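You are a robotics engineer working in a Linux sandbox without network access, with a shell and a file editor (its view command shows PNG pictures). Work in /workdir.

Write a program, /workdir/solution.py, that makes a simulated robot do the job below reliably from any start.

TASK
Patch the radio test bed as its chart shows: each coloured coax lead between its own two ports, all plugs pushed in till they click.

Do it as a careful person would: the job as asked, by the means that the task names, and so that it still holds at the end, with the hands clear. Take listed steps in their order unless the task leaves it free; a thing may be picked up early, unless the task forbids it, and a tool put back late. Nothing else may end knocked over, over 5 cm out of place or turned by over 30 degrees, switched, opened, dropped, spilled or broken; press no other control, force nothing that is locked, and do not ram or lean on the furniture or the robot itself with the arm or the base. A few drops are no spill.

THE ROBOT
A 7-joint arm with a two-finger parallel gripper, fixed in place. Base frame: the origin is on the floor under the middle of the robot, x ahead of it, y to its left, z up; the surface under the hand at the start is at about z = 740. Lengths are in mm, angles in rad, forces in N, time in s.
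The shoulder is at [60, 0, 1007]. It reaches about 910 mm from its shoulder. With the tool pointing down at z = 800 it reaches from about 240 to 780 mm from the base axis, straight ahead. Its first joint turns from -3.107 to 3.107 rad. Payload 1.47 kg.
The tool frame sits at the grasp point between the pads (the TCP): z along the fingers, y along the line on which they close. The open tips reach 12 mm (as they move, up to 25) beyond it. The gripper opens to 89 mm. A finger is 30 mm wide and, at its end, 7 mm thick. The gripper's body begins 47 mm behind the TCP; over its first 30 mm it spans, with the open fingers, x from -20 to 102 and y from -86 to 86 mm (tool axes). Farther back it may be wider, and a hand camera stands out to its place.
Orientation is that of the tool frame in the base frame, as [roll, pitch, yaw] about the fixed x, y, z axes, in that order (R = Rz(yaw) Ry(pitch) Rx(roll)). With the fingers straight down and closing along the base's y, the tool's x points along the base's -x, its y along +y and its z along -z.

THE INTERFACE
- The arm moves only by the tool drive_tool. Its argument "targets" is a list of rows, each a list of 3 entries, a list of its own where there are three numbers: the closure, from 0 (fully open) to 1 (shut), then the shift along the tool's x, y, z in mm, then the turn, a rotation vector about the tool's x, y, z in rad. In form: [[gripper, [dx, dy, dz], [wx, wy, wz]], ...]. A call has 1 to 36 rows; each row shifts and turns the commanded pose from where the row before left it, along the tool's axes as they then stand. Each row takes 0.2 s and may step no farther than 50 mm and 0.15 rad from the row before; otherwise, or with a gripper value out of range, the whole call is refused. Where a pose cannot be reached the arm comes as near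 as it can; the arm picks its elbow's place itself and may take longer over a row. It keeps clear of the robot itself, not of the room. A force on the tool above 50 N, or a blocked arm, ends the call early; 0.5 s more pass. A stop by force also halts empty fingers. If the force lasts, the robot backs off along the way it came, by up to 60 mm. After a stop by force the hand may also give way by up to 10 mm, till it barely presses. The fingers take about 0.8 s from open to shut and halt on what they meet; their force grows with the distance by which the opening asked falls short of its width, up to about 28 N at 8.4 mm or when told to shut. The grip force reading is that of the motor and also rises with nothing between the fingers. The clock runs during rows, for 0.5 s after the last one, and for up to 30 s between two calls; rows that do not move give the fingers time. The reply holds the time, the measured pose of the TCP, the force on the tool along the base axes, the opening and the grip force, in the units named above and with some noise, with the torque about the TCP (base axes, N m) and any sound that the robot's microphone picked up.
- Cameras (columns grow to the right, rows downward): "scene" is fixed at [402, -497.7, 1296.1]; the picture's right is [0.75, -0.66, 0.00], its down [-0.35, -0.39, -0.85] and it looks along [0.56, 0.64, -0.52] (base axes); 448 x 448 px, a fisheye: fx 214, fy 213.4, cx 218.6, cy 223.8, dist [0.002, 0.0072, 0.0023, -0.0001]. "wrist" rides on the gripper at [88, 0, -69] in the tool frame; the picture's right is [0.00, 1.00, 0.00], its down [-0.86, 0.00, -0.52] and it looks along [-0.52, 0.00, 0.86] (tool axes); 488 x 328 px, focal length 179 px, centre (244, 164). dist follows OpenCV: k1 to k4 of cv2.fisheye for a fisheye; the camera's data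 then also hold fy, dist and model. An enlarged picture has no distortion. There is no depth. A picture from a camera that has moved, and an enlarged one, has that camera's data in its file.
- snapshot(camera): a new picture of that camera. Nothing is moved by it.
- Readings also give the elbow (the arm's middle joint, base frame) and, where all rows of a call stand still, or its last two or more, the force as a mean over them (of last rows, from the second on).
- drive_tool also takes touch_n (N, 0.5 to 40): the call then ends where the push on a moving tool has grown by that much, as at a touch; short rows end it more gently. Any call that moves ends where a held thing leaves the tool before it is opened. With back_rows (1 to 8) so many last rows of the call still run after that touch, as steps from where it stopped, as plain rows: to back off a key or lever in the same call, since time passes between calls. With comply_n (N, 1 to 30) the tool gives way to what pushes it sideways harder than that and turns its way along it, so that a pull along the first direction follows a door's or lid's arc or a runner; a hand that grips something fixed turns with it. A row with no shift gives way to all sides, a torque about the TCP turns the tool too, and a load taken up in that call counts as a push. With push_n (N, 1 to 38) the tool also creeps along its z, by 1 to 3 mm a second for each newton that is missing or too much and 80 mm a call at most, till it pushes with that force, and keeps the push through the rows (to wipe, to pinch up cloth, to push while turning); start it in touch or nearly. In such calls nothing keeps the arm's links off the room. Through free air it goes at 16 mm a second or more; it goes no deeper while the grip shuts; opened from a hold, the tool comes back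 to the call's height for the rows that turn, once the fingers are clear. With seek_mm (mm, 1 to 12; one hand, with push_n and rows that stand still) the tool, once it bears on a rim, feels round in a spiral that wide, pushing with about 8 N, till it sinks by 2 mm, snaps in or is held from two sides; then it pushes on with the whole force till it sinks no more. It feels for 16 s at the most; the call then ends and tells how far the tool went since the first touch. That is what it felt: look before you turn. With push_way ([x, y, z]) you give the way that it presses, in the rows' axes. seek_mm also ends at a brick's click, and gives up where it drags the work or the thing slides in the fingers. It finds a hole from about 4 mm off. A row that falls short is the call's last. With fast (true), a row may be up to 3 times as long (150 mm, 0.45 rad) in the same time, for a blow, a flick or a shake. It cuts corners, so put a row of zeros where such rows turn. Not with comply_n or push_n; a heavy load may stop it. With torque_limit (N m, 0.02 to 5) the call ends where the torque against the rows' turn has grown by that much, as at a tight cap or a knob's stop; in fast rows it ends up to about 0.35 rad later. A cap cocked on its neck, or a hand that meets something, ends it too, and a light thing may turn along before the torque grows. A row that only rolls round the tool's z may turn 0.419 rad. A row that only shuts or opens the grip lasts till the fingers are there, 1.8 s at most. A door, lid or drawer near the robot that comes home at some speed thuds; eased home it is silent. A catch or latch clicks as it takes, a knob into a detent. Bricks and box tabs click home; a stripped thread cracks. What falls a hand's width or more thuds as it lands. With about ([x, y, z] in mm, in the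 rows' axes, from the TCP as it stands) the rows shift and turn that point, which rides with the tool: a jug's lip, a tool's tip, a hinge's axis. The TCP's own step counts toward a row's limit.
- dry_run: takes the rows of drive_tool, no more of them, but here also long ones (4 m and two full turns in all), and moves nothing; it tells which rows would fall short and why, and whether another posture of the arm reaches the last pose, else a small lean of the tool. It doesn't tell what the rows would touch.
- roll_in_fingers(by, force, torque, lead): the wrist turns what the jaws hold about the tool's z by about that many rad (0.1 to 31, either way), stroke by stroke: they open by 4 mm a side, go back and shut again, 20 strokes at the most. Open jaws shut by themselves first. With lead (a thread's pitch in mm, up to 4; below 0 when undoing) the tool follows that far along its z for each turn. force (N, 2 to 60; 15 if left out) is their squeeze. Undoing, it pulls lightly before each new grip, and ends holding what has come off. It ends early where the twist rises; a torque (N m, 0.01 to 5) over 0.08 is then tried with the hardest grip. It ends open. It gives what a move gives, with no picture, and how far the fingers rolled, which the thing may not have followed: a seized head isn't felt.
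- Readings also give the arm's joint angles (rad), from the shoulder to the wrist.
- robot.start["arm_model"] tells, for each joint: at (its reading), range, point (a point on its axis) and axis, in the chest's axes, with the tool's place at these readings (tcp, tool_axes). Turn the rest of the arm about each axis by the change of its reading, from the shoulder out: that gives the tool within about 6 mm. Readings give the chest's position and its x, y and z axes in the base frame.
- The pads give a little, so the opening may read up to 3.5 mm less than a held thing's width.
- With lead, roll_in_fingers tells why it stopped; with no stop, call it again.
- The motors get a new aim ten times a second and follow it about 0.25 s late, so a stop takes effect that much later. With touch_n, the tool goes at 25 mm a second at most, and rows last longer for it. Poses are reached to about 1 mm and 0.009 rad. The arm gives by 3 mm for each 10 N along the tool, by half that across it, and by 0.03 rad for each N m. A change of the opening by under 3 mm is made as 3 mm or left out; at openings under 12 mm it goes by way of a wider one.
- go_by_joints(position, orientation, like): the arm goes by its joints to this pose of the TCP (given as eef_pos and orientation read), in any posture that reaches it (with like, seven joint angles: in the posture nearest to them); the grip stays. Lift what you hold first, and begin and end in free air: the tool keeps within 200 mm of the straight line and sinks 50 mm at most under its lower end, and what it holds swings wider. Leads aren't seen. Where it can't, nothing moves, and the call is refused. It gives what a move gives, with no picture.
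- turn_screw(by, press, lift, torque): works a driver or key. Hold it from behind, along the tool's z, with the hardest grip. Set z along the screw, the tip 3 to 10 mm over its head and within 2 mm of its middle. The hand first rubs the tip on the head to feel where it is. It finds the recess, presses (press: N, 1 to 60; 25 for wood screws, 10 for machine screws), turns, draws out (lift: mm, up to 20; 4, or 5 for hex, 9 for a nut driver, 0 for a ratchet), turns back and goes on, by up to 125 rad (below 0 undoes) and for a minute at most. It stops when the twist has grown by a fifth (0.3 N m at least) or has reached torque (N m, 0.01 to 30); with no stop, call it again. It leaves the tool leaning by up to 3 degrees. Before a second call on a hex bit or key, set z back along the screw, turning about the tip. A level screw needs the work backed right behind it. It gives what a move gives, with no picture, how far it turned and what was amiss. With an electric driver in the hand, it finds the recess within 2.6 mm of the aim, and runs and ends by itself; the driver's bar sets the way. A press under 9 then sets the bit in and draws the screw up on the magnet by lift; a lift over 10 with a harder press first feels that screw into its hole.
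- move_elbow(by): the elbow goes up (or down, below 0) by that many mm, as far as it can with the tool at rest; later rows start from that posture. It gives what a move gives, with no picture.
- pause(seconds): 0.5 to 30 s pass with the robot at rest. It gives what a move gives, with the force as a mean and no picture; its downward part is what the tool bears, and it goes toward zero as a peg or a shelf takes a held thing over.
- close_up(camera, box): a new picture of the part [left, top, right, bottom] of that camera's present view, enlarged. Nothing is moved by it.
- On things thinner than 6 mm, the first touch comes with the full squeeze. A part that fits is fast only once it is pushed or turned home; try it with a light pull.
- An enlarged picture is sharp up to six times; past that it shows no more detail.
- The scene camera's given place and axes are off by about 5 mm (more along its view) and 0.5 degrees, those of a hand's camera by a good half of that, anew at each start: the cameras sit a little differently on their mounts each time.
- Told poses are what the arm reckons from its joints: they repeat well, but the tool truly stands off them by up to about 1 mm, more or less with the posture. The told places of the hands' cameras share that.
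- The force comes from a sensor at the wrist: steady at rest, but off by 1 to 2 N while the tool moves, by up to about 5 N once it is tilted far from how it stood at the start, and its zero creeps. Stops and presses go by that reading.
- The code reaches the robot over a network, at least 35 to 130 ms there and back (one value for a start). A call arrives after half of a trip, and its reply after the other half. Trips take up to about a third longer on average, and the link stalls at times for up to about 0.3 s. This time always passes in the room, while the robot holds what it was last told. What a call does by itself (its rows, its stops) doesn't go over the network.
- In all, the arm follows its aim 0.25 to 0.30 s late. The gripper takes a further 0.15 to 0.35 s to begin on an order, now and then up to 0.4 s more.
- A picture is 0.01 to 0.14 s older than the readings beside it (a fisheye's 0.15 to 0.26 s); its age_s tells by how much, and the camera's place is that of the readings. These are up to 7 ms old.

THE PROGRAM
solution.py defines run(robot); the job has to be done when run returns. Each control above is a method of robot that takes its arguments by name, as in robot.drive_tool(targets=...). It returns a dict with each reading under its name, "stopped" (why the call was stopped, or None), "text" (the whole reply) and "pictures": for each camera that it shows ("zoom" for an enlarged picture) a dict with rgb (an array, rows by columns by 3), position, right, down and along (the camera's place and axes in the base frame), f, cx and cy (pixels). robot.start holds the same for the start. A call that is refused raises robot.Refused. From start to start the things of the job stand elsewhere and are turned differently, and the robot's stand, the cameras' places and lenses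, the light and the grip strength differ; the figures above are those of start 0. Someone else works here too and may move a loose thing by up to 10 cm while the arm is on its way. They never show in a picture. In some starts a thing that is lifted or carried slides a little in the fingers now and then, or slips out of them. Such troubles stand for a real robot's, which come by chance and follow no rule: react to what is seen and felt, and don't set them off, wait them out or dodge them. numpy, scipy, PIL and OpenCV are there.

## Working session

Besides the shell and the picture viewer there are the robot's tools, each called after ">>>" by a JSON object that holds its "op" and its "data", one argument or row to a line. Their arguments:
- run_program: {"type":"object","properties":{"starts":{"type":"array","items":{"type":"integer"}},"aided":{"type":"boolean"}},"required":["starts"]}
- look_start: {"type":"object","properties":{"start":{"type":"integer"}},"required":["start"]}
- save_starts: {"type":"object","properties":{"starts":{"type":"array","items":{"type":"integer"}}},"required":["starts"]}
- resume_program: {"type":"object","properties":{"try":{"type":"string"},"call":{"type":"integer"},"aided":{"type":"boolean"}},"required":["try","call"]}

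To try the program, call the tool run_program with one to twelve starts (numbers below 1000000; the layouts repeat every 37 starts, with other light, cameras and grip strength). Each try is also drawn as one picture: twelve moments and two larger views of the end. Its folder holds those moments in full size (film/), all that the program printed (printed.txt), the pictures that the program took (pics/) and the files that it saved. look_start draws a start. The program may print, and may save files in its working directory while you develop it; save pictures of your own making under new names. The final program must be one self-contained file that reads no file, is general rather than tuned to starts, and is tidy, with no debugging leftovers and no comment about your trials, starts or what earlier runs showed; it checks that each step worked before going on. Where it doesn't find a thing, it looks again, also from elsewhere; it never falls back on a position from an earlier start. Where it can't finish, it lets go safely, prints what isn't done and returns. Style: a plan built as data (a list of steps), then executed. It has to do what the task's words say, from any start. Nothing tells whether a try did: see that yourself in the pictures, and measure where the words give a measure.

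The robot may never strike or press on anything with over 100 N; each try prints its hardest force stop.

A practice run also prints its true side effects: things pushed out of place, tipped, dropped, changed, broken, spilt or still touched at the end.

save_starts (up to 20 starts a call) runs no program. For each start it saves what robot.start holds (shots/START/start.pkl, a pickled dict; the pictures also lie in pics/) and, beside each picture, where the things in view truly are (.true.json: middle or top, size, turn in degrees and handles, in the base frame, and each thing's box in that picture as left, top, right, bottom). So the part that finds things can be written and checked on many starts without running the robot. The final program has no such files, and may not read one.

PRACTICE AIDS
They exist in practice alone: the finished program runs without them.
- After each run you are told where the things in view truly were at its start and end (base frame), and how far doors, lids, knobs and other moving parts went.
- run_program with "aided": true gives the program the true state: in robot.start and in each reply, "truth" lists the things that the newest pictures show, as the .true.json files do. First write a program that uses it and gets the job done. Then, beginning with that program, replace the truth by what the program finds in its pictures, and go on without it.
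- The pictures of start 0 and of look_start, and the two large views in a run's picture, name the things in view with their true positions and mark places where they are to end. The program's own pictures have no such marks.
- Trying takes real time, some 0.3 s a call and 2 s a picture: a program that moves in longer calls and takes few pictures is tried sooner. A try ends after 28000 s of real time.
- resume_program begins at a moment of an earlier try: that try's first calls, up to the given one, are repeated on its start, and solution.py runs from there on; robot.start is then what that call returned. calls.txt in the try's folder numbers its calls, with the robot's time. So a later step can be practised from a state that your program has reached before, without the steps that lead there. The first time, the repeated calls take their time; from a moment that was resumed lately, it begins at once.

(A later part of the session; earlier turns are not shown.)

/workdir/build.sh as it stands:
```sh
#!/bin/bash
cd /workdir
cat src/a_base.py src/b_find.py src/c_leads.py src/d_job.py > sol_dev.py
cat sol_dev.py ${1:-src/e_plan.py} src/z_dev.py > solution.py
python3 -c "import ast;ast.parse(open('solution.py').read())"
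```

```bash
cd /workdir && ./build.sh && wc -l solution.py src/* && cat src/a_base* src/b_find*
```

```text
  1495 solution.py
   414 src/a_base.py
   149 src/b_find.py
   232 src/c_leads.py
   599 src/d_job.py
    58 src/e_plan.py
    43 src/z_dev.py
  2990 total
"""Patch the radio test bed as its chart shows.

The wrist camera finds the instruments, their ports and the leads, and reads the chart.
Each plug is then taken from above by its body, carried to its port and pushed in till it
clicks. Lengths are in mm, angles in rad, forces in N; a heading is an angle about the vertical.
"""
import itertools
from collections import Counter
from dataclasses import dataclass, field, replace

import cv2
import numpy as np
from scipy.sparse.csgraph import dijkstra
from scipy.spatial.distance import cdist
from scipy.spatial.transform import Rotation

UP = np.array([0.0, 0.0, 1.0])

# Arm and hand.
WRIST_BACK, WRIST_SIDE = 247.0, 76.0    # from the TCP to the wrist's centre
STRETCH_MIN, STRETCH_MAX = 150.0, 634.0  # usable distance from the shoulder to that centre
FULL_GAP, GRASP_GAP, NARROW_GAP, CABLE_GAP = 89.0, 20.0, 16.0, 13.0
FINGER_TIP, FINGER_HALF, FINGER_THICK = 25.0, 15.0, 7.8
FINGERS_HALF, KNUCKLES_HALF = 26.0, 61.0  # half the hand's width, low down and at an instrument's top
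PLUG_LIFT, CABLE_LIFT, HIGH_LIFT = 1.5, 0.6, 4.8  # how far over the bench the fingers shut; high clears a cable
TILTS = (0.0, 0.15, 0.3, 0.45)           # leans of the hand that lengthen its reach
ROLLS = (0.0, 0.2, 0.4)                  # rolls of a held plug about its axis that lengthen it too
STAND_OFF = 10.0                         # from pin to panel while a plug is let down
SNAG = 12.0                              # the pull at which a carried lead counts as caught
PUSH_LIMIT = 31.0                        # a harder push would slide an instrument
PROBES = [(0, 0), (0, -2), (1.75, 1), (-1.75, 1), (1.75, -1), (-1.75, -1), (0, 2), (0, -4), (0, 4)]  # (left, up) of a hole
ROUNDS = 3                               # how often the leads that are left over are gone through
FREE_ROWS = 172                          # rows of the wrist picture that the fingers never hide

# Instruments: name -> width and the side offsets of its groups of three ports, left to right.
INSTRUMENTS = {"transmitter": (180.0, [0.0]), "emulator": (340.0, [82.5, -82.5]), "receiver": (180.0, [0.0])}
PORT_NAMES = ["transmitter A", "transmitter B", "transmitter C", "IN 1", "IN 2", "IN 3",
              "OUT 1", "OUT 2", "OUT 3", "receiver A", "receiver B", "receiver C"]
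ROW_OWNERS = [name for name, (_, rows) in INSTRUMENTS.items() for _ in rows]
BOX_DEPTH, BOX_HEIGHT, BOX_SPACING = 160.0, 68.0, 300.0
LETTERING_BACK, LETTERING_HALF = 28.0, np.array([20.0, 70.0])  # the patch of a top that names a row of ports
PORT_HEIGHT, PORT_PITCH, RING_RADIUS = 40.0, 45.0, 9.5
NOMINAL_BENCH = 740.0

# A plug along its axis, from its middle: pin, collar, body, cone.
TIP, COLLAR_FRONT, BODY_FRONT, BODY_BACK, CONE_BACK = 24.0, 16.0, 11.0, -14.0, -24.0
PIVOT = -3.0     # about where a held plug pitches between the fingers
TETHER = 310.0   # how far apart a lead's plugs may safely be taken
PIN_RADIUS, COLLAR_RADIUS, BODY_RADIUS, CABLE_RADIUS = 3.25, 6.0, 6.5, 2.1

# Hue ranges (degrees) of the leads once the bench has been balanced to its own colour.
HUES = {"red": (-18, 11), "orange": (11, 35), "yellow": (35, 62), "green": (95, 170),
        "blue": (198, 245), "purple": (250, 305)}
COLOURS = list(HUES)
BENCH_RGB = np.array([176.0, 164.0, 138.0])


class Setback(Exception):
    """A step did not work; the job may still be finished another way."""


# ---------------------------------------------------------------- geometry

def ahead(heading):
    return np.array([np.cos(heading), np.sin(heading), 0.0])


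def leftward(heading):
    return np.array([-np.sin(heading), np.cos(heading), 0.0])


def heading_of(vector):
    return float(np.arctan2(vector[1], vector[0]))


def wrap(angle):
    return (angle + np.pi) % (2 * np.pi) - np.pi


def at_height(point, z):
    return np.array([point[0], point[1], z], float)


def flat_distance(a, b):
    return float(np.hypot(a[0] - b[0], a[1] - b[1]))


def upward(heading, roll):
    """The vertical, leant to the left of a heading by the roll."""
    return np.cos(roll) * UP + np.sin(roll) * leftward(heading)


def tool_frame(heading, tilt=0.0, roll=0.0):
    """Fingers down, camera side towards the heading, finger tips swung forward by the tilt."""
    x = np.cos(tilt) * ahead(heading) + np.sin(tilt) * upward(heading, roll)
    z = np.sin(tilt) * ahead(heading) - np.cos(tilt) * upward(heading, roll)
    return np.column_stack([x, np.cross(z, x), z])


def attitude(rot):
    """The heading, tilt and roll of a tool frame."""
    heading = heading_of(np.cross(UP, rot[:, 1]))
    return heading, np.arctan2(rot[:, 2] @ ahead(heading), rot[:, 0] @ ahead(heading)), np.arcsin(rot[2, 1])


def lattice(*axes):
    """All combinations of the given values, one to a row."""
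    return np.stack(np.meshgrid(*axes, indexing="ij"), -1).reshape(-1, len(axes)).astype(float)


def place(points, origin, heading):
    """Flat points given as (ahead, left) of a pose, in the base frame."""
    points = np.asarray(points, float)
    return origin + points[..., :1] * ahead(heading) + points[..., 1:2] * leftward(heading)


def outside(points, middle, heading, half):
    """Level distance of points from a rectangle; below zero inside it."""
    offset = np.asarray(points) - middle
    out = np.abs(np.stack([offset @ ahead(heading), offset @ leftward(heading)], -1)) - half
    return np.linalg.norm(np.maximum(out, 0), axis=-1) + np.minimum(out.max(-1), 0)


# ---------------------------------------------------------------- the arm

class Arm:
    """Moves the tool to poses of the base frame and keeps the latest readings."""

    def __init__(self, robot):
        self.robot = robot
        self.shoulder = np.add(robot.start["chest position"], robot.start["arm_model"]["point"][1])
        self.closure = 0.0
        self.read(robot.start)
        self.aim = self.pos

    def read(self, reply):
        self.pos = np.array(reply["eef_pos"], float)
        self.rot = Rotation.from_euler("xyz", reply["orientation"]).as_matrix()
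        self.joints = np.array(reply["joint angles"], float)
        self.force = np.array(reply.get("mean force", reply["contact_force"]), float)
        self.gap = reply["finger_gap"]
        self.heard = str(reply.get("heard", ""))
        self.stopped = reply["stopped"]

    def azimuth(self, point):
        return heading_of(point - self.shoulder)

    def stretch(self, pos, rot):
        """Distance from the shoulder to the wrist's centre at a tool pose."""
        axis = rot[:, 2]
        back = pos - WRIST_BACK * axis - self.shoulder
        along = back @ axis
        return float(np.hypot(along, np.linalg.norm(back - along * axis) - WRIST_SIDE))

    def reaches(self, pos, rot):
        facing_out = abs(wrap(attitude(rot)[0] - self.azimuth(pos))) < 2.75
        return facing_out and STRETCH_MIN < self.stretch(pos, rot) < STRETCH_MAX

    def drive(self, rows, **options):
        """Run rows of (shift, turn); False if they were stopped early."""
        rows = [[self.closure, [float(v) for v in shift], [float(v) for v in turn]] for shift, turn in rows]
        for first in range(0, len(rows), 36):
            try:
                self.read(self.robot.drive_tool(targets=rows[first:first + 36], **options))
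            except self.robot.Refused as refusal:
                self.stopped = str(refusal)
            if self.stopped:
                return False
        return True

    def rest(self, count):
        return [(np.zeros(3), np.zeros(3))] * count

    def follow(self, poses, step=40.0, settle=1, **options):
        """Go through the poses on straight lines; False if stopped early."""
        pos, rot, rows = self.pos, self.rot, []
        for goal, goal_rot in poses:
            turn = Rotation.from_matrix(rot.T @ goal_rot).as_rotvec()
            count = int(max(np.linalg.norm(goal - pos) / step, np.linalg.norm(turn) / 0.13)) + 1
            for _ in range(count):
                rows.append((rot.T @ (goal - pos) / count, turn / count))
                rot = rot @ Rotation.from_rotvec(turn / count).as_matrix()
            pos = goal
        done = self.drive(rows + self.rest(settle), **options)
        self.aim = self.pos
        return done

    def move(self, pos, rot=None, **options):
        return self.follow([(pos, self.rot if rot is None else rot)], **options)

    def shift(self, offset):
        """Shift the commanded place, from which a loaded tool stands off, by a short step."""
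        done = self.drive([(self.rot.T @ offset, np.zeros(3))] + self.rest(2))
        self.aim = self.aim + offset if done else self.pos

    def relax(self, free):
        """Give way till the force is again what it was in free air."""
        self.shift(self.pos - self.aim)
        for _ in range(6):
            load = self.force - free
            if np.linalg.norm(load) < 2.5:
                return
            self.shift(0.35 * load * min(1.0, 20 / np.linalg.norm(load)))

    def touch(self, way):
        """Go along a way till the tool bears lightly on something; False if it meets nothing."""
        free, direction = self.force, way / np.linalg.norm(way)
        if self.move(self.pos + way, step=5, settle=0, touch_n=3):
            return False
        for _ in range(5):
            self.shift(0.8 * direction)
            if (free - self.force) @ direction > 1.5:
                return True
        return False

    def trim(self, pos, rot):
        """Take out what is left of the error at a pose in free air."""
        for _ in range(2):
            turn = Rotation.from_matrix(self.rot.T @ rot).magnitude()
            if np.linalg.norm(pos - self.pos) < 0.7 and turn < 0.01:
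                return
            self.move(pos, rot)

    def travel(self, pos, rot, floor, **options):
        """Go to a pose round the shoulder, crossing no lower than the floor."""
        def polar(point, frame):
            bearing, (heading, *lean) = self.azimuth(point), attitude(frame)
            return np.array([bearing, flat_distance(point, self.shoulder), max(point[2], floor), wrap(heading - bearing), *lean])

        start, end = polar(self.pos, self.rot), polar(pos, rot)
        start[3] = wrap(start[3] + self.joints[6]) - self.joints[6]
        count = int(max(abs(end[0] - start[0]) / 0.07, abs(end[3] - start[3]) / 0.2)) + 1
        poses = [(at_height(self.pos, floor), self.rot)] if self.pos[2] < floor - 3 else []
        for share in np.arange(1, count + 1) / count:
            bearing, radius, z, heading, *lean = start + share * (end - start)
            poses.append((at_height(self.shoulder + radius * ahead(bearing), z), tool_frame(bearing + heading, *lean)))
        if pos[2] < floor:
            poses.append((pos, rot))
        if not self.follow(poses, step=46.0, settle=2, **options) or np.linalg.norm(self.pos - pos) > 12:
            raise Setback(f"the arm did not get to its place ({self.stopped})")

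    def unwind(self, pos, rot):
        """Go by joints to a pose in free air, in the plain elbow-up posture; False if there is no such way."""
        like = [self.azimuth(pos), -0.3, 0.0, 2.0, 0.0, 1.0, 0.0]
        orientation = Rotation.from_matrix(rot).as_euler("xyz").tolist()
        try:
            self.read(self.robot.go_by_joints(position=[float(v) for v in pos], orientation=orientation, like=like))
        except self.robot.Refused:
            return False
        return self.drive(self.rest(2))

    def twisted(self):
        swivel = abs(np.sin(self.joints[1]) * np.sin(self.joints[2]))
        return swivel > 0.2 or abs(self.joints[2]) > 1.0 or abs(self.joints[4]) > 0.7

    def set_gap(self, gap):
        self.closure = float(np.clip(1 - gap / FULL_GAP, 0, 1))
        self.drive(self.rest(3))


# ---------------------------------------------------------------- pictures

@dataclass
class View:
    """A colour-balanced picture with its pinhole camera (axes: right, down, along)."""
    rgb: np.ndarray
    position: np.ndarray
    axes: np.ndarray
    f: float
    centre: np.ndarray

    def project(self, points):
        local = (np.asarray(points, float) - self.position) @ self.axes
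        return self.centre + self.f * local[..., :2] / np.maximum(local[..., 2:], 1e-3)

    def rays(self, pixels):
        flat = (np.asarray(pixels, float) - self.centre) / self.f
        return np.concatenate([flat, np.ones_like(flat[..., :1])], -1) @ self.axes.T


def sample(image, pixels):
    """Bilinear values of an image at (column, row) places; zero outside."""
    pixels = np.asarray(pixels, np.float32)
    count = pixels.size // 2
    padded = np.zeros((-(-count // 1024) * 1024, 2), np.float32)
    padded[:count] = pixels.reshape(-1, 2)
    values = cv2.remap(np.asarray(image, np.float32), padded.reshape(-1, 1024, 2), None, cv2.INTER_LINEAR)
    return values.reshape(len(padded), -1)[:count].reshape(pixels.shape[:-1] + image.shape[2:])


def hsv(rgb):
    """Hue in degrees from -40, saturation, and value as a share of the bench's."""
    hue, saturation, value = cv2.split(cv2.cvtColor(np.asarray(rgb, np.float32), cv2.COLOR_RGB2HSV))
    return (hue + 40) % 360 - 40, saturation, value / BENCH_RGB[0]


def lead_labels(rgb, span):
    """For each pixel the index of its lead colour, or -1. A highlight narrower than the span counts with its lead."""
    hue, saturation, value = hsv(rgb)
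    labels = np.full(hue.shape, -1, np.int8)
    for index, (colour, (low, high)) in enumerate(HUES.items()):
        vivid = {"yellow": 0.48, "orange": 0.46, "red": 0.42}.get(colour, 0.3)
        strength = saturation / vivid * ((hue >= low) & (hue < high) & (value > 0.2))
        enclosed = cv2.morphologyEx((strength > 1).astype(np.uint8), cv2.MORPH_CLOSE, np.ones((span, span)))
        labels[(strength > 0.7) & (enclosed > 0)] = index
    return labels


def goldness(rgb):
    hue, saturation, value = hsv(rgb)
    return np.clip((saturation - 0.35) / 0.25, 0, 1) * ((hue > 22) & (hue < 62) & (value > 0.2))


def bench_mask(rgb):
    hue, saturation, value = hsv(rgb)
    return (hue > 24) & (hue < 66) & (saturation > 0.13) & (saturation < 0.38) & (value > 0.35)


class Map:
    """Pictures laid flat on a level plane: columns run along the heading, rows to its left.

    What lies behind a screen, given by the corners of a convex thing, is left out."""

    def __init__(self, views, middle, heading, half, mm, screens=()):
        self.views, self.middle, self.heading, self.mm = views, np.asarray(middle, float), heading, mm
        self.half = np.round(np.asarray(half, float) / mm)
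        points = self.points()
        self.rgb = np.zeros(points.shape, np.float32)
        self.seen = np.zeros(points.shape[:2], bool)
        for view in views:
            pixels, free = view.project(points), np.ones(view.rgb.shape[:2], np.uint8)
            for corners in screens:
                cv2.fillConvexPoly(free, cv2.convexHull(np.clip(view.project(corners), -2e4, 2e4).astype(np.int32)), 0)
            inside = (sample(free, pixels) > 0.99) & ~self.seen
            if inside.any():
                self.rgb[inside] = sample(view.rgb, pixels[inside])
                self.seen |= inside

    def point(self, pixels):
        return place((np.asarray(pixels, float) - self.half) * self.mm, self.middle, self.heading)

    def points(self):
        return self.point(np.stack(np.meshgrid(*map(np.arange, 2 * self.half + 1)), -1))

    def pixel(self, points):
        offset = np.asarray(points, float) - self.middle
        return np.stack([offset @ ahead(self.heading), offset @ leftward(self.heading)], -1) / self.mm + self.half


class Eye:
    """The wrist camera, with its colour balance and its true seat on the hand."""

    def __init__(self, robot, arm):
        self.robot, self.arm = robot, arm
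        told = robot.start["pictures"]["wrist"]
        self.size = np.array(told["rgb"].shape[1::-1], float)
        self.f, self.centre = told["f"], np.array([told["cx"], told["cy"]])
        self.axes = arm.rot.T @ np.column_stack([told["right"], told["down"], told["along"]])
        self.told_seat = arm.rot.T @ (told["position"] - arm.pos)
        self.seat = self.told_seat.copy()
        self.gain = np.ones(3)

    def take(self, box=None):
        """A picture of the whole view, or an enlarged one of a box in it."""
        if box is None:
            told = self.robot.snapshot(camera="wrist")["pictures"]["wrist"]
        else:
            told = self.robot.close_up(camera="wrist", box=[int(round(v)) for v in box])["pictures"]["zoom"]
        position = told["position"] + self.arm.rot @ (self.seat - self.told_seat)
        return View((told["rgb"] * self.gain).astype(np.float32), position,
                    np.column_stack([told["right"], told["down"], told["along"]]),
                    told["f"], np.array([told["cx"], told["cy"]]) - 0.5)

    def balance(self, view):
        """Set the colour balance by the bench in a picture, and give that picture anew."""
        change = BENCH_RGB / bench_colour(view.rgb / self.gain) / self.gain
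        self.gain = self.gain * change
        return replace(view, rgb=(view.rgb * change).astype(np.float32))

    def outlook(self, pose=None):
        """The camera, without a picture, at a tool pose or the present one."""
        pos, rot = pose or (self.arm.pos, self.arm.rot)
        return View(None, pos + rot @ self.seat, rot @ self.axes, self.f, self.centre)

    def frame(self, points):
        """One enlarged picture that holds the points as far as the camera sees them."""
        pixels = np.clip(self.outlook().project(points), 0, self.size)
        low, high = pixels.min(0), pixels.max(0)
        half = self.size / 2 * np.clip(np.max((high - low) / self.size), 1 / 6, 1)
        middle = np.clip((low + high) / 2, half, self.size - half)
        return self.take([*(middle - half), *(middle + half)])

    def tiles(self, points, zoom):
        """Enlarged pictures that together cover the points, above the fingers."""
        pixels = np.clip(self.outlook().project(points), 0, [self.size[0], FREE_ROWS])
        low, high, tile = pixels.min(0), pixels.max(0), self.size / zoom
        starts = []
        for axis, limit in enumerate([self.size[0], FREE_ROWS]):
            count = int(np.ceil((high[axis] - low[axis] - 4) / (tile[axis] - 2)))
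            first = np.linspace(low[axis], high[axis] - tile[axis], count) if count > 1 \
                else [(low[axis] + high[axis] - tile[axis]) / 2]
            starts.append(np.clip(first, 0, limit - tile[axis]))
        return [self.take([*corner, *(corner + tile)]) for corner in lattice(*starts)]

    def pose(self, points, tilt):
        """Outward-facing tool poses of one tilt that put the camera at the points, or as near as the arm gets."""
        heading = self.arm.azimuth(points[0])
        for shift in np.arange(0, 300, 10.0):
            for lean in sorted(np.arange(tilt % 0.1, max(tilt, 0.75) + 0.01, 0.1), key=lambda t: abs(t - tilt)):
                rot = tool_frame(heading, lean)
                places = [point - shift * ahead(heading) - rot @ self.seat for point in points]
                if all(self.arm.reaches(pos, rot) for pos in places):
                    return places, rot
        raise Setback("no place to look from")


# ---------------------------------------------------------------- finding the equipment

def bench_colour(rgb):
    """The bench's colour as this camera shows it: the commonest warm tone."""
    pixels = rgb.reshape(-1, 3)[::3] + 1.0
    warmth = np.log(pixels[:, 0] / pixels[:, 2])
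    tint = np.log(pixels[:, 1] / np.sqrt(pixels[:, 0] * pixels[:, 2]))
    weight = pixels.sum(1) * np.clip(warmth + 0.1, 0, 0.4) * (np.abs(tint - 0.1) < 0.15)
    counts, edges = np.histogram(warmth, np.arange(-0.1, 0.9, 0.02), weights=weight)
    peak = edges[np.argmax(np.convolve(counts, [1, 2, 3, 2, 1], "same"))] + 0.01
    return np.median(pixels[(np.abs(warmth - peak) < 0.04) & (weight > 0)], axis=0)


def finger_corners(view):
    """The outer corners of the two finger tips in a picture of them over the bench."""
    bright = cv2.GaussianBlur(view.rgb.max(2), (0, 0), 0.8)
    level = (np.percentile(bright[-40:], 8) + np.median(bright[:60])) / 2
    _, parts = cv2.connectedComponents((bright < level).astype(np.uint8))
    middle, corners = bright.shape[1] // 2, []
    for side, columns in ((-1, slice(0, middle)), (1, slice(middle, None))):
        bottom = parts[-1, columns]
        if not bottom.any():
            raise Setback("a finger is not in the picture")
        finger = parts == np.bincount(bottom[bottom > 0]).argmax()
        top = int(np.argmax(finger.sum(1) > 8))
        rows = np.arange(top + 6, min(top + 40, len(finger)))
        edge = [side * np.max(side * np.nonzero(finger[row])[0]) + side * 0.5 for row in rows]
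        line = np.polyfit(rows, edge, 1)
        if top < 3 or np.std(edge - np.polyval(line, rows)) > 0.8:
            raise Setback("a finger's outline is not clear")
        inner = (np.polyval(line, top) - side * np.arange(6, 16)).astype(int)
        row = np.mean(np.argmax(finger[:, inner], axis=0)) - 0.5
        corners.append([np.polyval(line, row), row])
    return np.array(corners)


@dataclass
class Box:
    """An instrument: the middle of its top and the heading in which plugs go into it."""
    name: str
    middle: np.ndarray
    heading: float

    @property
    def half(self):
        return np.array([BOX_DEPTH, INSTRUMENTS[self.name][0]]) / 2

    def hull(self, margin=0.0):
        corners = place((self.half + margin) * lattice([-1, 1], [-1, 1]), self.middle, self.heading)
        return np.concatenate([corners + margin * UP, corners - BOX_HEIGHT * UP])

    def clearance(self, points):
        return outside(points, self.middle, self.heading, self.half)


def find_box(view, name, shoulder, near, within):
    """The best match for an instrument's top within a distance of a point, or None."""
    mm, width, bench = 4.0, INSTRUMENTS[name][0], bench_mask(view.rgb)
    if bench.mean() < 0.05:
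        return None
    hue, saturation, value = hsv(view.rgb / np.median(hsv(view.rgb)[2][bench]))
    tone = {"transmitter": (saturation < 0.135) & (value > 1.06),
            "emulator": (saturation < 0.3) & (value > 0.25) & (value < 1.06) & (view.rgb[..., 2] > 0.96 * view.rgb[..., 0]),
            "receiver": (saturation > 0.35) & (hue > 190) & (hue < 235)}[name]
    masks = replace(view, rgb=np.dstack([tone, bench, np.ones_like(tone)]).astype(np.float32))
    best, best_score = None, 0.45
    for heading in heading_of(near - shoulder) + np.radians(np.arange(-72, 73, 4)):
        flat = Map([masks], near, heading, [within + 240] * 2, mm)

        def total(depth, breadth, forward=0.0):
            size = (int(depth / mm) | 1, int(breadth / mm) | 1)
            sums = cv2.boxFilter(flat.rgb, -1, size, normalize=False, borderType=cv2.BORDER_CONSTANT)
            return np.roll(sums, -int(forward / mm), axis=1) * mm * mm

        inside, front = total(BOX_DEPTH, width), total(60, width, -BOX_DEPTH / 2 - 55)
        border = total(BOX_DEPTH + 40, width + 40) - inside
        score = inside[..., 0] / (BOX_DEPTH * width) - 0.8 * border[..., 0] / (border[..., 2] + 1)
        offset, outward = flat.points() - near, (flat.points() - shoulder)[..., :2]
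        distance = np.hypot(offset[..., 0], offset[..., 1])
        score *= (distance <= within) & (front[..., 1] > 0.55 * front[..., 2] + 500)
        score *= outward @ ahead(heading)[:2] > 0.55 * np.linalg.norm(outward, axis=-1)
        row, column = np.unravel_index(np.argmax(score), score.shape)
        if score[row, column] > best_score:
            best, best_score = Box(name, flat.point([column, row]), float(heading)), score[row, column]
    return best


def fit_rings(view, middle, heading, reach, turn):
    """Fit a row of three gold port rings near a guess: its middle, heading and how well it fits."""
    gold = goldness(view.rgb).astype(np.float32)
    angles = np.radians(np.arange(-30, 211, 20))

    def ring_points(radius):
        rim = np.column_stack([radius * np.cos(angles), radius * np.sin(angles)])
        return np.concatenate([rim + [offset, 0] for offset in (-PORT_PITCH, 0, PORT_PITCH)])

    def scores(poses, image, inner, outer):
        total = 0.0
        for sign, radius in ((1, inner), (-1, outer)):
            side, height = ring_points(radius).T
            turned = heading + poses[:, 2:]
            points = place(poses[:, :2], middle, heading)[:, None] + np.stack(
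                [-np.sin(turned) * side, np.cos(turned) * side, height + 0 * turned], -1)
            total = total + sign * sample(image, view.project(points)).mean(1)
        return total

    soft = cv2.GaussianBlur(gold, (0, 0), 1.5)
    poses = lattice(np.arange(-reach, reach + 1, 2.0), np.arange(-reach, reach + 1, 3.0),
                    np.arange(-turn, turn + 0.01, 0.04))
    coarse = np.concatenate([scores(part, soft, 6.5, 13.0) for part in np.array_split(poses, len(poses) // 4000 + 1)])
    pose = poses[np.argmax(coarse)]
    for step in (0.8, 0.3, 0.1):
        poses = pose + lattice(*[np.arange(-4, 5)] * 3) * [step, step, step / 60]
        pose = poses[np.argmax(scores(poses, soft, RING_RADIUS - 1.3, RING_RADIUS + 1.3))]
    return place(pose[:2], middle, heading), heading + pose[2], float(scores(pose[None], gold, 7.0, 12.5)[0])


def sheet_outline(view):
    """The outline of the largest white sheet in a picture."""
    _, saturation, value = hsv(view.rgb)
    white = (saturation < 0.16) & (value > 0.72 * np.percentile(value, 93))
    white = cv2.morphologyEx(white.astype(np.uint8), cv2.MORPH_CLOSE, np.ones((7, 7)))
    white = cv2.morphologyEx(white, cv2.MORPH_OPEN, np.ones((3, 3)))
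    outlines, _ = cv2.findContours(white, cv2.RETR_EXTERNAL, cv2.CHAIN_APPROX_SIMPLE)
    if not outlines:
        raise Setback("no chart in view")
    return cv2.convexHull(max(outlines, key=cv2.contourArea))[:, 0]


def read_wires(view):
    """The wire colour at each of the twelve ports in the chart's diagram, left to right, or None.

    Just below the drawn ports a level line crosses twelve wires, each colour twice."""
    hue, saturation, _ = hsv(view.rgb)
    saturation = saturation * cv2.fillConvexPoly(np.zeros(hue.shape, np.uint8), sheet_outline(view), 1)
    columns, votes = np.arange(hue.shape[1]), Counter()
    for slope, row in lattice(np.arange(-0.2, 0.21, 0.02), np.arange(len(hue))):
        rows = np.clip(np.round(row + slope * (columns - len(columns) / 2)).astype(int), 0, len(hue) - 1)
        runs = np.flatnonzero(np.diff(np.r_[0, saturation[rows, columns] > 0.27, 0])).reshape(-1, 2)
        if len(runs) == len(PORT_NAMES) and np.diff(runs).max() < len(columns) / 35:
            cores = [a + np.argmax(saturation[rows[a:b], columns[a:b]]) for a, b in runs]
            wires = tuple(colour for tint in hue[rows[cores], cores]
                          for colour, (low, high) in HUES.items() if low <= tint < high)
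            if all(wires.count(colour) == 2 for colour in COLOURS):
                votes[wires] += 1
    wires, count = (votes.most_common(1) or [(None, 0)])[0]
    return wires if count >= max(6, 0.7 * sum(votes.values())) else None
```

```bash
cd /workdir && cat src/c_leads.py src/e_plan.py src/z_dev.py
```

```text
# ---------------------------------------------------------------- finding the leads

@dataclass
class Plug:
    colour: str
    middle: np.ndarray
    heading: float
    roll: float = 0.0

    def at(self, along, side=0.0):
        return place([along, side], self.middle, self.heading)

    def hull(self, margin=0.0):
        corners = place(lattice([CONE_BACK - margin, TIP + margin], [-BODY_RADIUS - margin, BODY_RADIUS + margin]),
                        self.middle, self.heading)
        return np.concatenate([corners - (BODY_RADIUS + margin) * UP, corners + (BODY_RADIUS + margin) * UP])


@dataclass
class Hold:
    """A place on a cable, with the length of cable from there to its plug and the room round it."""
    pose: Plug
    length: float
    room: float

    def drag(self, plug, goal):
        """Where the plug ends up when the cable is held here and moved to a goal."""
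        if self.length < 60:
            offset = [(plug.middle - self.pose.middle) @ axis(self.pose.heading) for axis in (ahead, leftward)]
            return replace(plug, middle=goal.at(*offset), heading=plug.heading + goal.heading - self.pose.heading)
        if flat_distance(plug.middle, goal.middle) < self.length:
            return plug
        heading = heading_of(plug.middle - goal.middle)
        return replace(plug, middle=goal.middle + self.length * ahead(heading), heading=heading)


def plug_radius(along):
    return np.interp(along, [CONE_BACK, BODY_BACK, BODY_FRONT, COLLAR_FRONT, COLLAR_FRONT + 0.1, TIP, TIP + 0.1],
                     [CABLE_RADIUS, BODY_RADIUS, BODY_RADIUS, COLLAR_RADIUS, PIN_RADIUS, PIN_RADIUS, -1.0])


class LeadMap(Map):
    """A map at the height of the plugs' axes, with each lead's colour marked."""

    def __init__(self, *arguments):
        super().__init__(*arguments)
        self.labels = lead_labels(self.rgb, int(7 / self.mm) | 1)

    def mask(self, colour):
        return (self.labels == COLOURS.index(colour)).astype(np.uint8)

    def plugs(self, colour):
        """The plugs of one colour, the best match first."""
        size = int(5 / self.mm) | 1
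        own = cv2.morphologyEx(self.mask(colour), cv2.MORPH_CLOSE, np.ones((size, size)))
        thickness = cv2.distanceTransform(own, cv2.DIST_L2, 5) * self.mm
        count, _, _, centres = cv2.connectedComponentsWithStats((thickness > 4.0).astype(np.uint8))
        metal = (self.labels == COLOURS.index("yellow")) | (goldness(self.rgb) > 0.3)
        image = cv2.GaussianBlur(np.dstack([self.mask(colour), metal]).astype(np.float32), (0, 0), 0.7 / self.mm)
        found = []
        for score, plug in sorted((self.fit(image, colour, self.point(centre)) for centre in centres[1:count][:24]),
                                  key=lambda match: -match[0]):
            solid = self.area(self.mask(colour), plug, (-12, 8), (0, 5)) > 130
            if score > 0.5 and solid and all(flat_distance(plug.middle, other.middle) > 10 for other in found):
                found.append(plug)
        return found

    def fit(self, image, colour, near):
        """Lay a plug's shape, coloured body and gold tip, on the map near a point."""
        shape = lattice(np.arange(CONE_BACK - 12, TIP + 7) + 0.5, np.arange(-10, 11))
        inside, front = np.abs(shape[:, 1]) < plug_radius(shape[:, 0]), shape[:, 0] > BODY_FRONT
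        weights = np.column_stack([2.0 * (inside & ~front) - 1, np.where(inside, front, -0.5 * front)])
        if colour == "yellow":
            weights[front] = np.column_stack([0.0 * inside, 2.0 * inside - 1])[front]

        def scores(poses):
            cos, sin = np.cos(poses[:, 2:]), np.sin(poses[:, 2:])
            along, side = shape[:, 0] + poses[:, :1], shape[:, 1] + poses[:, 1:2]
            points = near + np.stack([cos * along - sin * side, sin * along + cos * side, 0 * side], -1)
            return (sample(image, self.pixel(points)) * weights).sum((1, 2)) / inside.sum()

        poses = lattice(np.arange(-9, 10, 3), [0], np.arange(0, 2 * np.pi, 0.12))
        pose = poses[np.argmax(scores(poses))]
        for step in (1.0, 0.4, 0.15):
            poses = pose + lattice(*[np.arange(-2, 3)] * 3) * [step, step, step / 25]
            pose = poses[np.argmax(scores(poses))]
        return scores(pose[None])[0], Plug(colour, place(pose[:2], near, pose[2]), float(wrap(pose[2])))

    def area(self, mask, pose, along, side):
        """How many mm2 a mask covers in a pair of strips, one on either side of a pose."""
        sides = np.arange(*side) + 0.5
        points = place(lattice(np.arange(*along) + 0.5, np.r_[-sides, sides]), pose.middle, pose.heading)
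        return float(sample(mask, self.pixel(points)).sum())

    def opened(self, mask, width):
        """A mask without what is narrower than a width."""
        size = max(2, round(width / self.mm))
        return cv2.morphologyEx(mask.astype(np.uint8), cv2.MORPH_OPEN, np.ones((size, size)))

    def distance(self, mask):
        return cv2.distanceTransform((mask == 0).astype(np.uint8), cv2.DIST_L2, 5) * self.mm

    def others(self, *colours):
        """Where leads lie that have none of these colours."""
        return self.opened((self.labels >= 0) & ~np.isin(self.labels, [COLOURS.index(colour) for colour in colours]), 1.5)

    def room(self, colour):
        """How far each place is from other leads and, less a margin, from what is not bench."""
        off_bench = self.opened(~bench_mask(self.rgb) & (self.labels < 0), 8)
        return np.minimum(self.distance(self.others(colour)), self.distance(off_bench) - 14)

    def crowded(self, plug, back):
        """Whether a lead lies where the fingers, set back that far on a plug, come down and close."""
        return self.area(self.others(plug.colour), plug, (-23 - back, 10 - back), (8, 19)) > 10

    def blocked(self, plug, back):
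        """Whether a lead lies over a plug, or another plug where the fingers would come down."""
        others = self.others(plug.colour)
        over = (self.area(others, plug, (CONE_BACK - 2 - back, BODY_FRONT - 3), (0, 5)) +
                self.area(self.others(plug.colour, "yellow", "orange"), plug, (BODY_FRONT, TIP), (0, 5)))
        return over > 14 or self.area(self.distance(others == 0) > 4.2, plug, (-26 - back, 14 - back), (7, 21)) > 3

    def lying_over(self, plug):
        """The colours of the leads that hide a part of a plug's own."""
        line = [plug.at(along) for along in np.arange(BODY_FRONT - 3, CONE_BACK, -3)]
        line += [pose.at(along) for pose in self.trace(plug, 250) for along in (1.5, 0)]
        found = set()
        for colour in set(COLOURS) - {plug.colour}:
            _, parts, stats, _ = cv2.connectedComponentsWithStats(self.mask(colour))
            large = (stats[:, cv2.CC_STAT_AREA] * self.mm ** 2 > 170)[parts] & (parts > 0)
            if (sample(large, self.pixel(line)) > 0.9).any():
                found.add(colour)
        return found

    def bare(self, seat):
        """Whether the bench shows where a plug should be."""
        own, bench = (self.area(mask, seat, (BODY_BACK, 6), (0, 5)) for mask in (self.mask(seat.colour), bench_mask(self.rgb)))
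        return own < 90 and bench > 60

    def stands_out(self, seat):
        """How far a plug's body reaches back beyond where it would end if it were home."""
        along = np.arange(BODY_BACK + 4, CONE_BACK - 14, -0.5)
        points = place(lattice(along, np.arange(-7, 7.1, 0.5)), seat.middle, seat.heading)
        width = sample(self.mask(seat.colour), self.pixel(points)).reshape(len(along), -1).sum(1) * 0.5
        return (BODY_BACK + CONE_BACK) / 2 - along[np.argmin(width > BODY_RADIUS + CABLE_RADIUS)]

    def trace(self, plug, length):
        """Poses along a plug's cable, 3 mm apart, as far as it can be followed."""
        own = cv2.GaussianBlur(self.mask(plug.colour).astype(np.float32), (0, 0), 1.2 / self.mm)
        point, heading, path, lost = plug.at(CONE_BACK), plug.heading, [], 0
        while len(path) < length / 3 and lost < 7:
            turns = heading + np.linspace(-0.45, 0.45, 19)
            behind = np.array([[point - step * ahead(turn) for step in (3, 6, 9, 12)] for turn in turns])
            strength = sample(own, self.pixel(behind)).mean(1) - 0.15 * np.abs(turns - heading)
            lost = 0 if strength.max() > 0.35 else lost + 1
            heading = heading if lost else turns[np.argmax(strength)]
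            point = point - 3 * ahead(heading)
            path.append(Plug(plug.colour, point, float(heading)))
        return path[:len(path) - lost]

    def holds(self, plug, room):
        """The places at which a plug's cable is straight and free enough to be held."""
        cable = self.trace(plug, 270)
        for index in range(4, len(cable) - 6, 3):
            before, after = cable[index - 4], cable[index + 6]
            pose = replace(cable[index], heading=heading_of(before.middle - after.middle))
            least = float(sample(room, self.pixel([pose.at(along) for along in (-18, -6, 6)])).min())
            if abs(wrap(before.heading - after.heading)) < 0.8 and least > FINGER_THICK + 3:
                yield Hold(pose, 3 * (index + 1) - CONE_BACK, least)

    def far_end(self, plug):
        """The pose of the other plug of a plug's lead, judged by where the cable ends; or None."""
        points = self.points()[::2, ::2][self.opened(self.mask(plug.colour), 2)[::2, ::2] > 0]
        points = points[np.argsort(np.linalg.norm(points - plug.at(CONE_BACK), axis=1))[:2500]]
        if not len(points) or flat_distance(points[0], plug.middle) > 70:
            return None
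        gaps = cdist(points, points)
        along = np.nan_to_num(dijkstra(gaps * (gaps < 22), indices=0), posinf=0.0)
        end, last = np.argmax(along), along.max()
        tip, tail = (points[(last - along <= far) & (last - along >= near) & (gaps[end] <= far)] for near, far in ((0, 5), (25, 50)))
        if last < 150 or not len(tail):
            return None
        heading = heading_of(tip.mean(0) - tail.mean(0))
        return Plug(plug.colour, tip.mean(0) - (BODY_FRONT - 2) * ahead(heading), heading)


def poses_round(pose):
    """Poses to which a lead may be moved from this one, the least upsetting first."""
    moves = lattice([30, 50, 75, 100, 130, 165], np.arange(-3, 3.1, 0.5), [-0.5, 0, 0.5])
    moves = moves[np.argsort(moves[:, 0] * (1 + 0.3 * np.abs(moves[:, 1])) + 40 * np.abs(moves[:, 2]))]
    return [replace(pose, middle=pose.middle - length * ahead(pose.heading + way), heading=pose.heading + turn)
            for length, way, turn in moves]


def held_outline():
    """Points just inside and just outside a held plug's outline as the hand camera sees it: (along, left, up)."""
    arcs = [(TIP, 2.2, (-85, -30), 1), (TIP - 1.2, PIN_RADIUS, (-35, 0), 0), (TIP - 2.5, PIN_RADIUS, (-5, 5), 0),
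            (COLLAR_FRONT, COLLAR_RADIUS, (-42, -22), 0), (COLLAR_FRONT, COLLAR_RADIUS, (-18, 5), 0),
            (BODY_BACK + 1.2, BODY_RADIUS + 0.2, (25, 36), -1), (BODY_BACK + 1.2, BODY_RADIUS + 0.2, (38, 50), -1)]
    pairs = [[(along + out * lead, side * (radius + out) * np.cos(angle), (radius + out) * np.sin(angle))
              for out in (-0.45, 0.45)]
             for along, radius, span, lead in arcs for angle in np.radians(np.linspace(*span, 4)) for side in (-1, 1)]
    return np.array(pairs)


def fit_held(view, plug):
    """How far a held plug has slid ahead and pitched up from where it should be, and how well that fits."""
    outline = held_outline()
    chroma = view.rgb / (view.rgb.sum(2, keepdims=True) + 12)
    body = sample(chroma, view.project(place(lattice(np.arange(-8, 3), [-3, 0, 3]), plug.middle + 6 * UP, plug.heading)))
    ground = sample(view.rgb.min(2), view.project(place(lattice(np.arange(20, 30), [-9, -7, 7, 9]), plug.middle, plug.heading)))
    not_gold = np.clip(view.rgb.min(2) / (np.median(ground) + 1), 0.3, 0.9) / 0.6
    not_body = np.clip(np.linalg.norm(chroma - np.median(body, axis=0), axis=2), 0.08, 0.22) / 0.14
    outside = np.maximum(not_body - 0.08 / 0.14, not_gold - 0.5)
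    image, rear = np.dstack([not_gold, outside]), (outline[:, 0, 0] < 0).astype(int)

    def contrast(poses, blur):
        slide, pitch, side = poses.T[:, :, None, None]
        along, up = outline[..., 0] - PIVOT, outline[..., 2]
        along, up = PIVOT + slide + np.cos(pitch) * along - np.sin(pitch) * up, np.sin(pitch) * along + np.cos(pitch) * up
        points = place(np.stack([along, outline[..., 1] + side], -1), plug.middle, plug.heading) + up[..., None] * UP
        values = sample(cv2.GaussianBlur(image, (0, 0), blur), view.project(points))
        return (values[:, :, 1] - values[:, :, 0])[:, np.arange(len(rear)), rear].mean(1)

    poses = lattice(np.arange(-10, 10.1, 0.4), np.arange(-0.6, 0.61, 0.015), [-0.5, 0, 0.5])
    pose = poses[np.argmax(contrast(poses, 1.5) - 0.1 * np.abs(poses[:, 1]))]
    for step in (0.2, 0.07):
        poses = pose + lattice(*[np.arange(-4, 5)] * 3) * [step, step / 25, step]
        pose = poses[np.argmax(contrast(poses, 0.7))]
    return pose[0], pose[1], float(contrast(pose[None], 0.7)[0])


# ---------------------------------------------------------------- the plan

@dataclass
class Step:
    """One of the job's actions with its arguments. The plan goes on without a step that is not vital."""
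    action: str
    arguments: tuple = ()
    vital: bool = True
    tries: int = 3
    failures: int = 0


def survey_plan():
    return [Step("find_instruments"), Step("gauge_bench"),
            *[Step("measure_ports", (name,)) for name in INSTRUMENTS], Step("read_chart")]


def patch_plan(colours):
    return [Step("connect", (colour,), vital=False, tries=6) for colour in colours]


def inspection_plan():
    return [Step("inspect", (index,), vital=False) for index in range(len(ROW_OWNERS))]


def execute(job, plan):
    """Run the steps; one that fails is tried again, and after three failures behind the next one."""
    while plan:
        step = plan.pop(0)
        job.attempt = step.failures
        try:
            getattr(job, step.action)(*step.arguments)
        except Setback as setback:
            job.note('SETBACK', setback)
            job.put_back()
            step.failures += 1
            if step.failures < step.tries:
                plan.insert(step.failures // 3, step)
            elif step.vital:
                raise


def run(robot):
    job = Job(robot)
    try:
        execute(job, survey_plan())
        for _ in range(ROUNDS):
            if job.empty_ports():
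                execute(job, [Step("order_leads")])
                execute(job, patch_plan(job.order))
                execute(job, inspection_plan())
        execute(job, [Step("park")])
    except Setback as setback:
        print(f"Stopped: {setback}.")
    left = [f"the {port.colour} plug into {port.name}" for port in job.empty_ports()] if job.ports else ["all leads"]
    print(f"Not done: {', '.join(left)}." if left else "All leads are plugged in as the chart shows.")


# ==== DEV ====
import pickle, sys, time, traceback
LOG = []
_take = Eye.take
def _logged(self, box=None):
    v = _take(self, box)
    names = [f.name for f in traceback.extract_stack()[:-1]][-4:]
    LOG.append(dict(position=v.position, axes=v.axes, f=v.f, centre=v.centre, gain=self.gain.copy(), pos=self.arm.pos.copy(),
                    rot=self.arm.rot.copy(), gap=self.arm.gap, tag='/'.join(names), seat=self.seat.copy(), eaxes=self.axes))
    return v
Eye.take = _logged
_read = Arm.read
def _read2(self, reply):
    _read(self, reply); self.clock = reply['clock']
    TRACE.append((reply['clock'], sys._getframe(3).f_code.co_name if sys._getframe(2).f_back else '', self.pos.round(1).tolist(), self.joints.round(2).tolist(), self.force.round(1).tolist(), self.gap, self.heard, self.stopped, len(LOG)))
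TRACE = []
Arm.read = _read2
def fmt(x):
    if isinstance(x, (np.ndarray, list, tuple)) and len(x) and isinstance(x[0], (float, np.floating)): return str(np.round(x, 2).tolist())
    if isinstance(x, (float, np.floating)): return '%.3f' % x
    return str(x)
OUT = []
def note(*a):
    OUT.append('[%d t%.0f] ' % (len(LOG), TRACE[-1][0]) + ' '.join(map(fmt, a)))
Job.note = lambda self, *a: note(*a)
_run = run
def run(robot):
    t = time.time()
    try:
        _run(robot)
    except Exception:
        note(traceback.format_exc()); print(traceback.format_exc()[-600:])
    finally:
        note('real time', time.time() - t)
        pickle.dump(dict(log=LOG, trace=TRACE, job={k: v for k, v in vars(JOB[0]).items() if k not in ('arm', 'eye')} and str({k: v for k, v in vars(JOB[0]).items() if k not in ('arm', 'eye')})), open('log.pkl', 'wb'))
        open('notes.txt', 'w').write('\n'.join(OUT) + '\n')
JOB = []
_init = Job.__init__
def _init2(self, robot):
    JOB.append(self); _init(self, robot)
Job.__init__ = _init2
```

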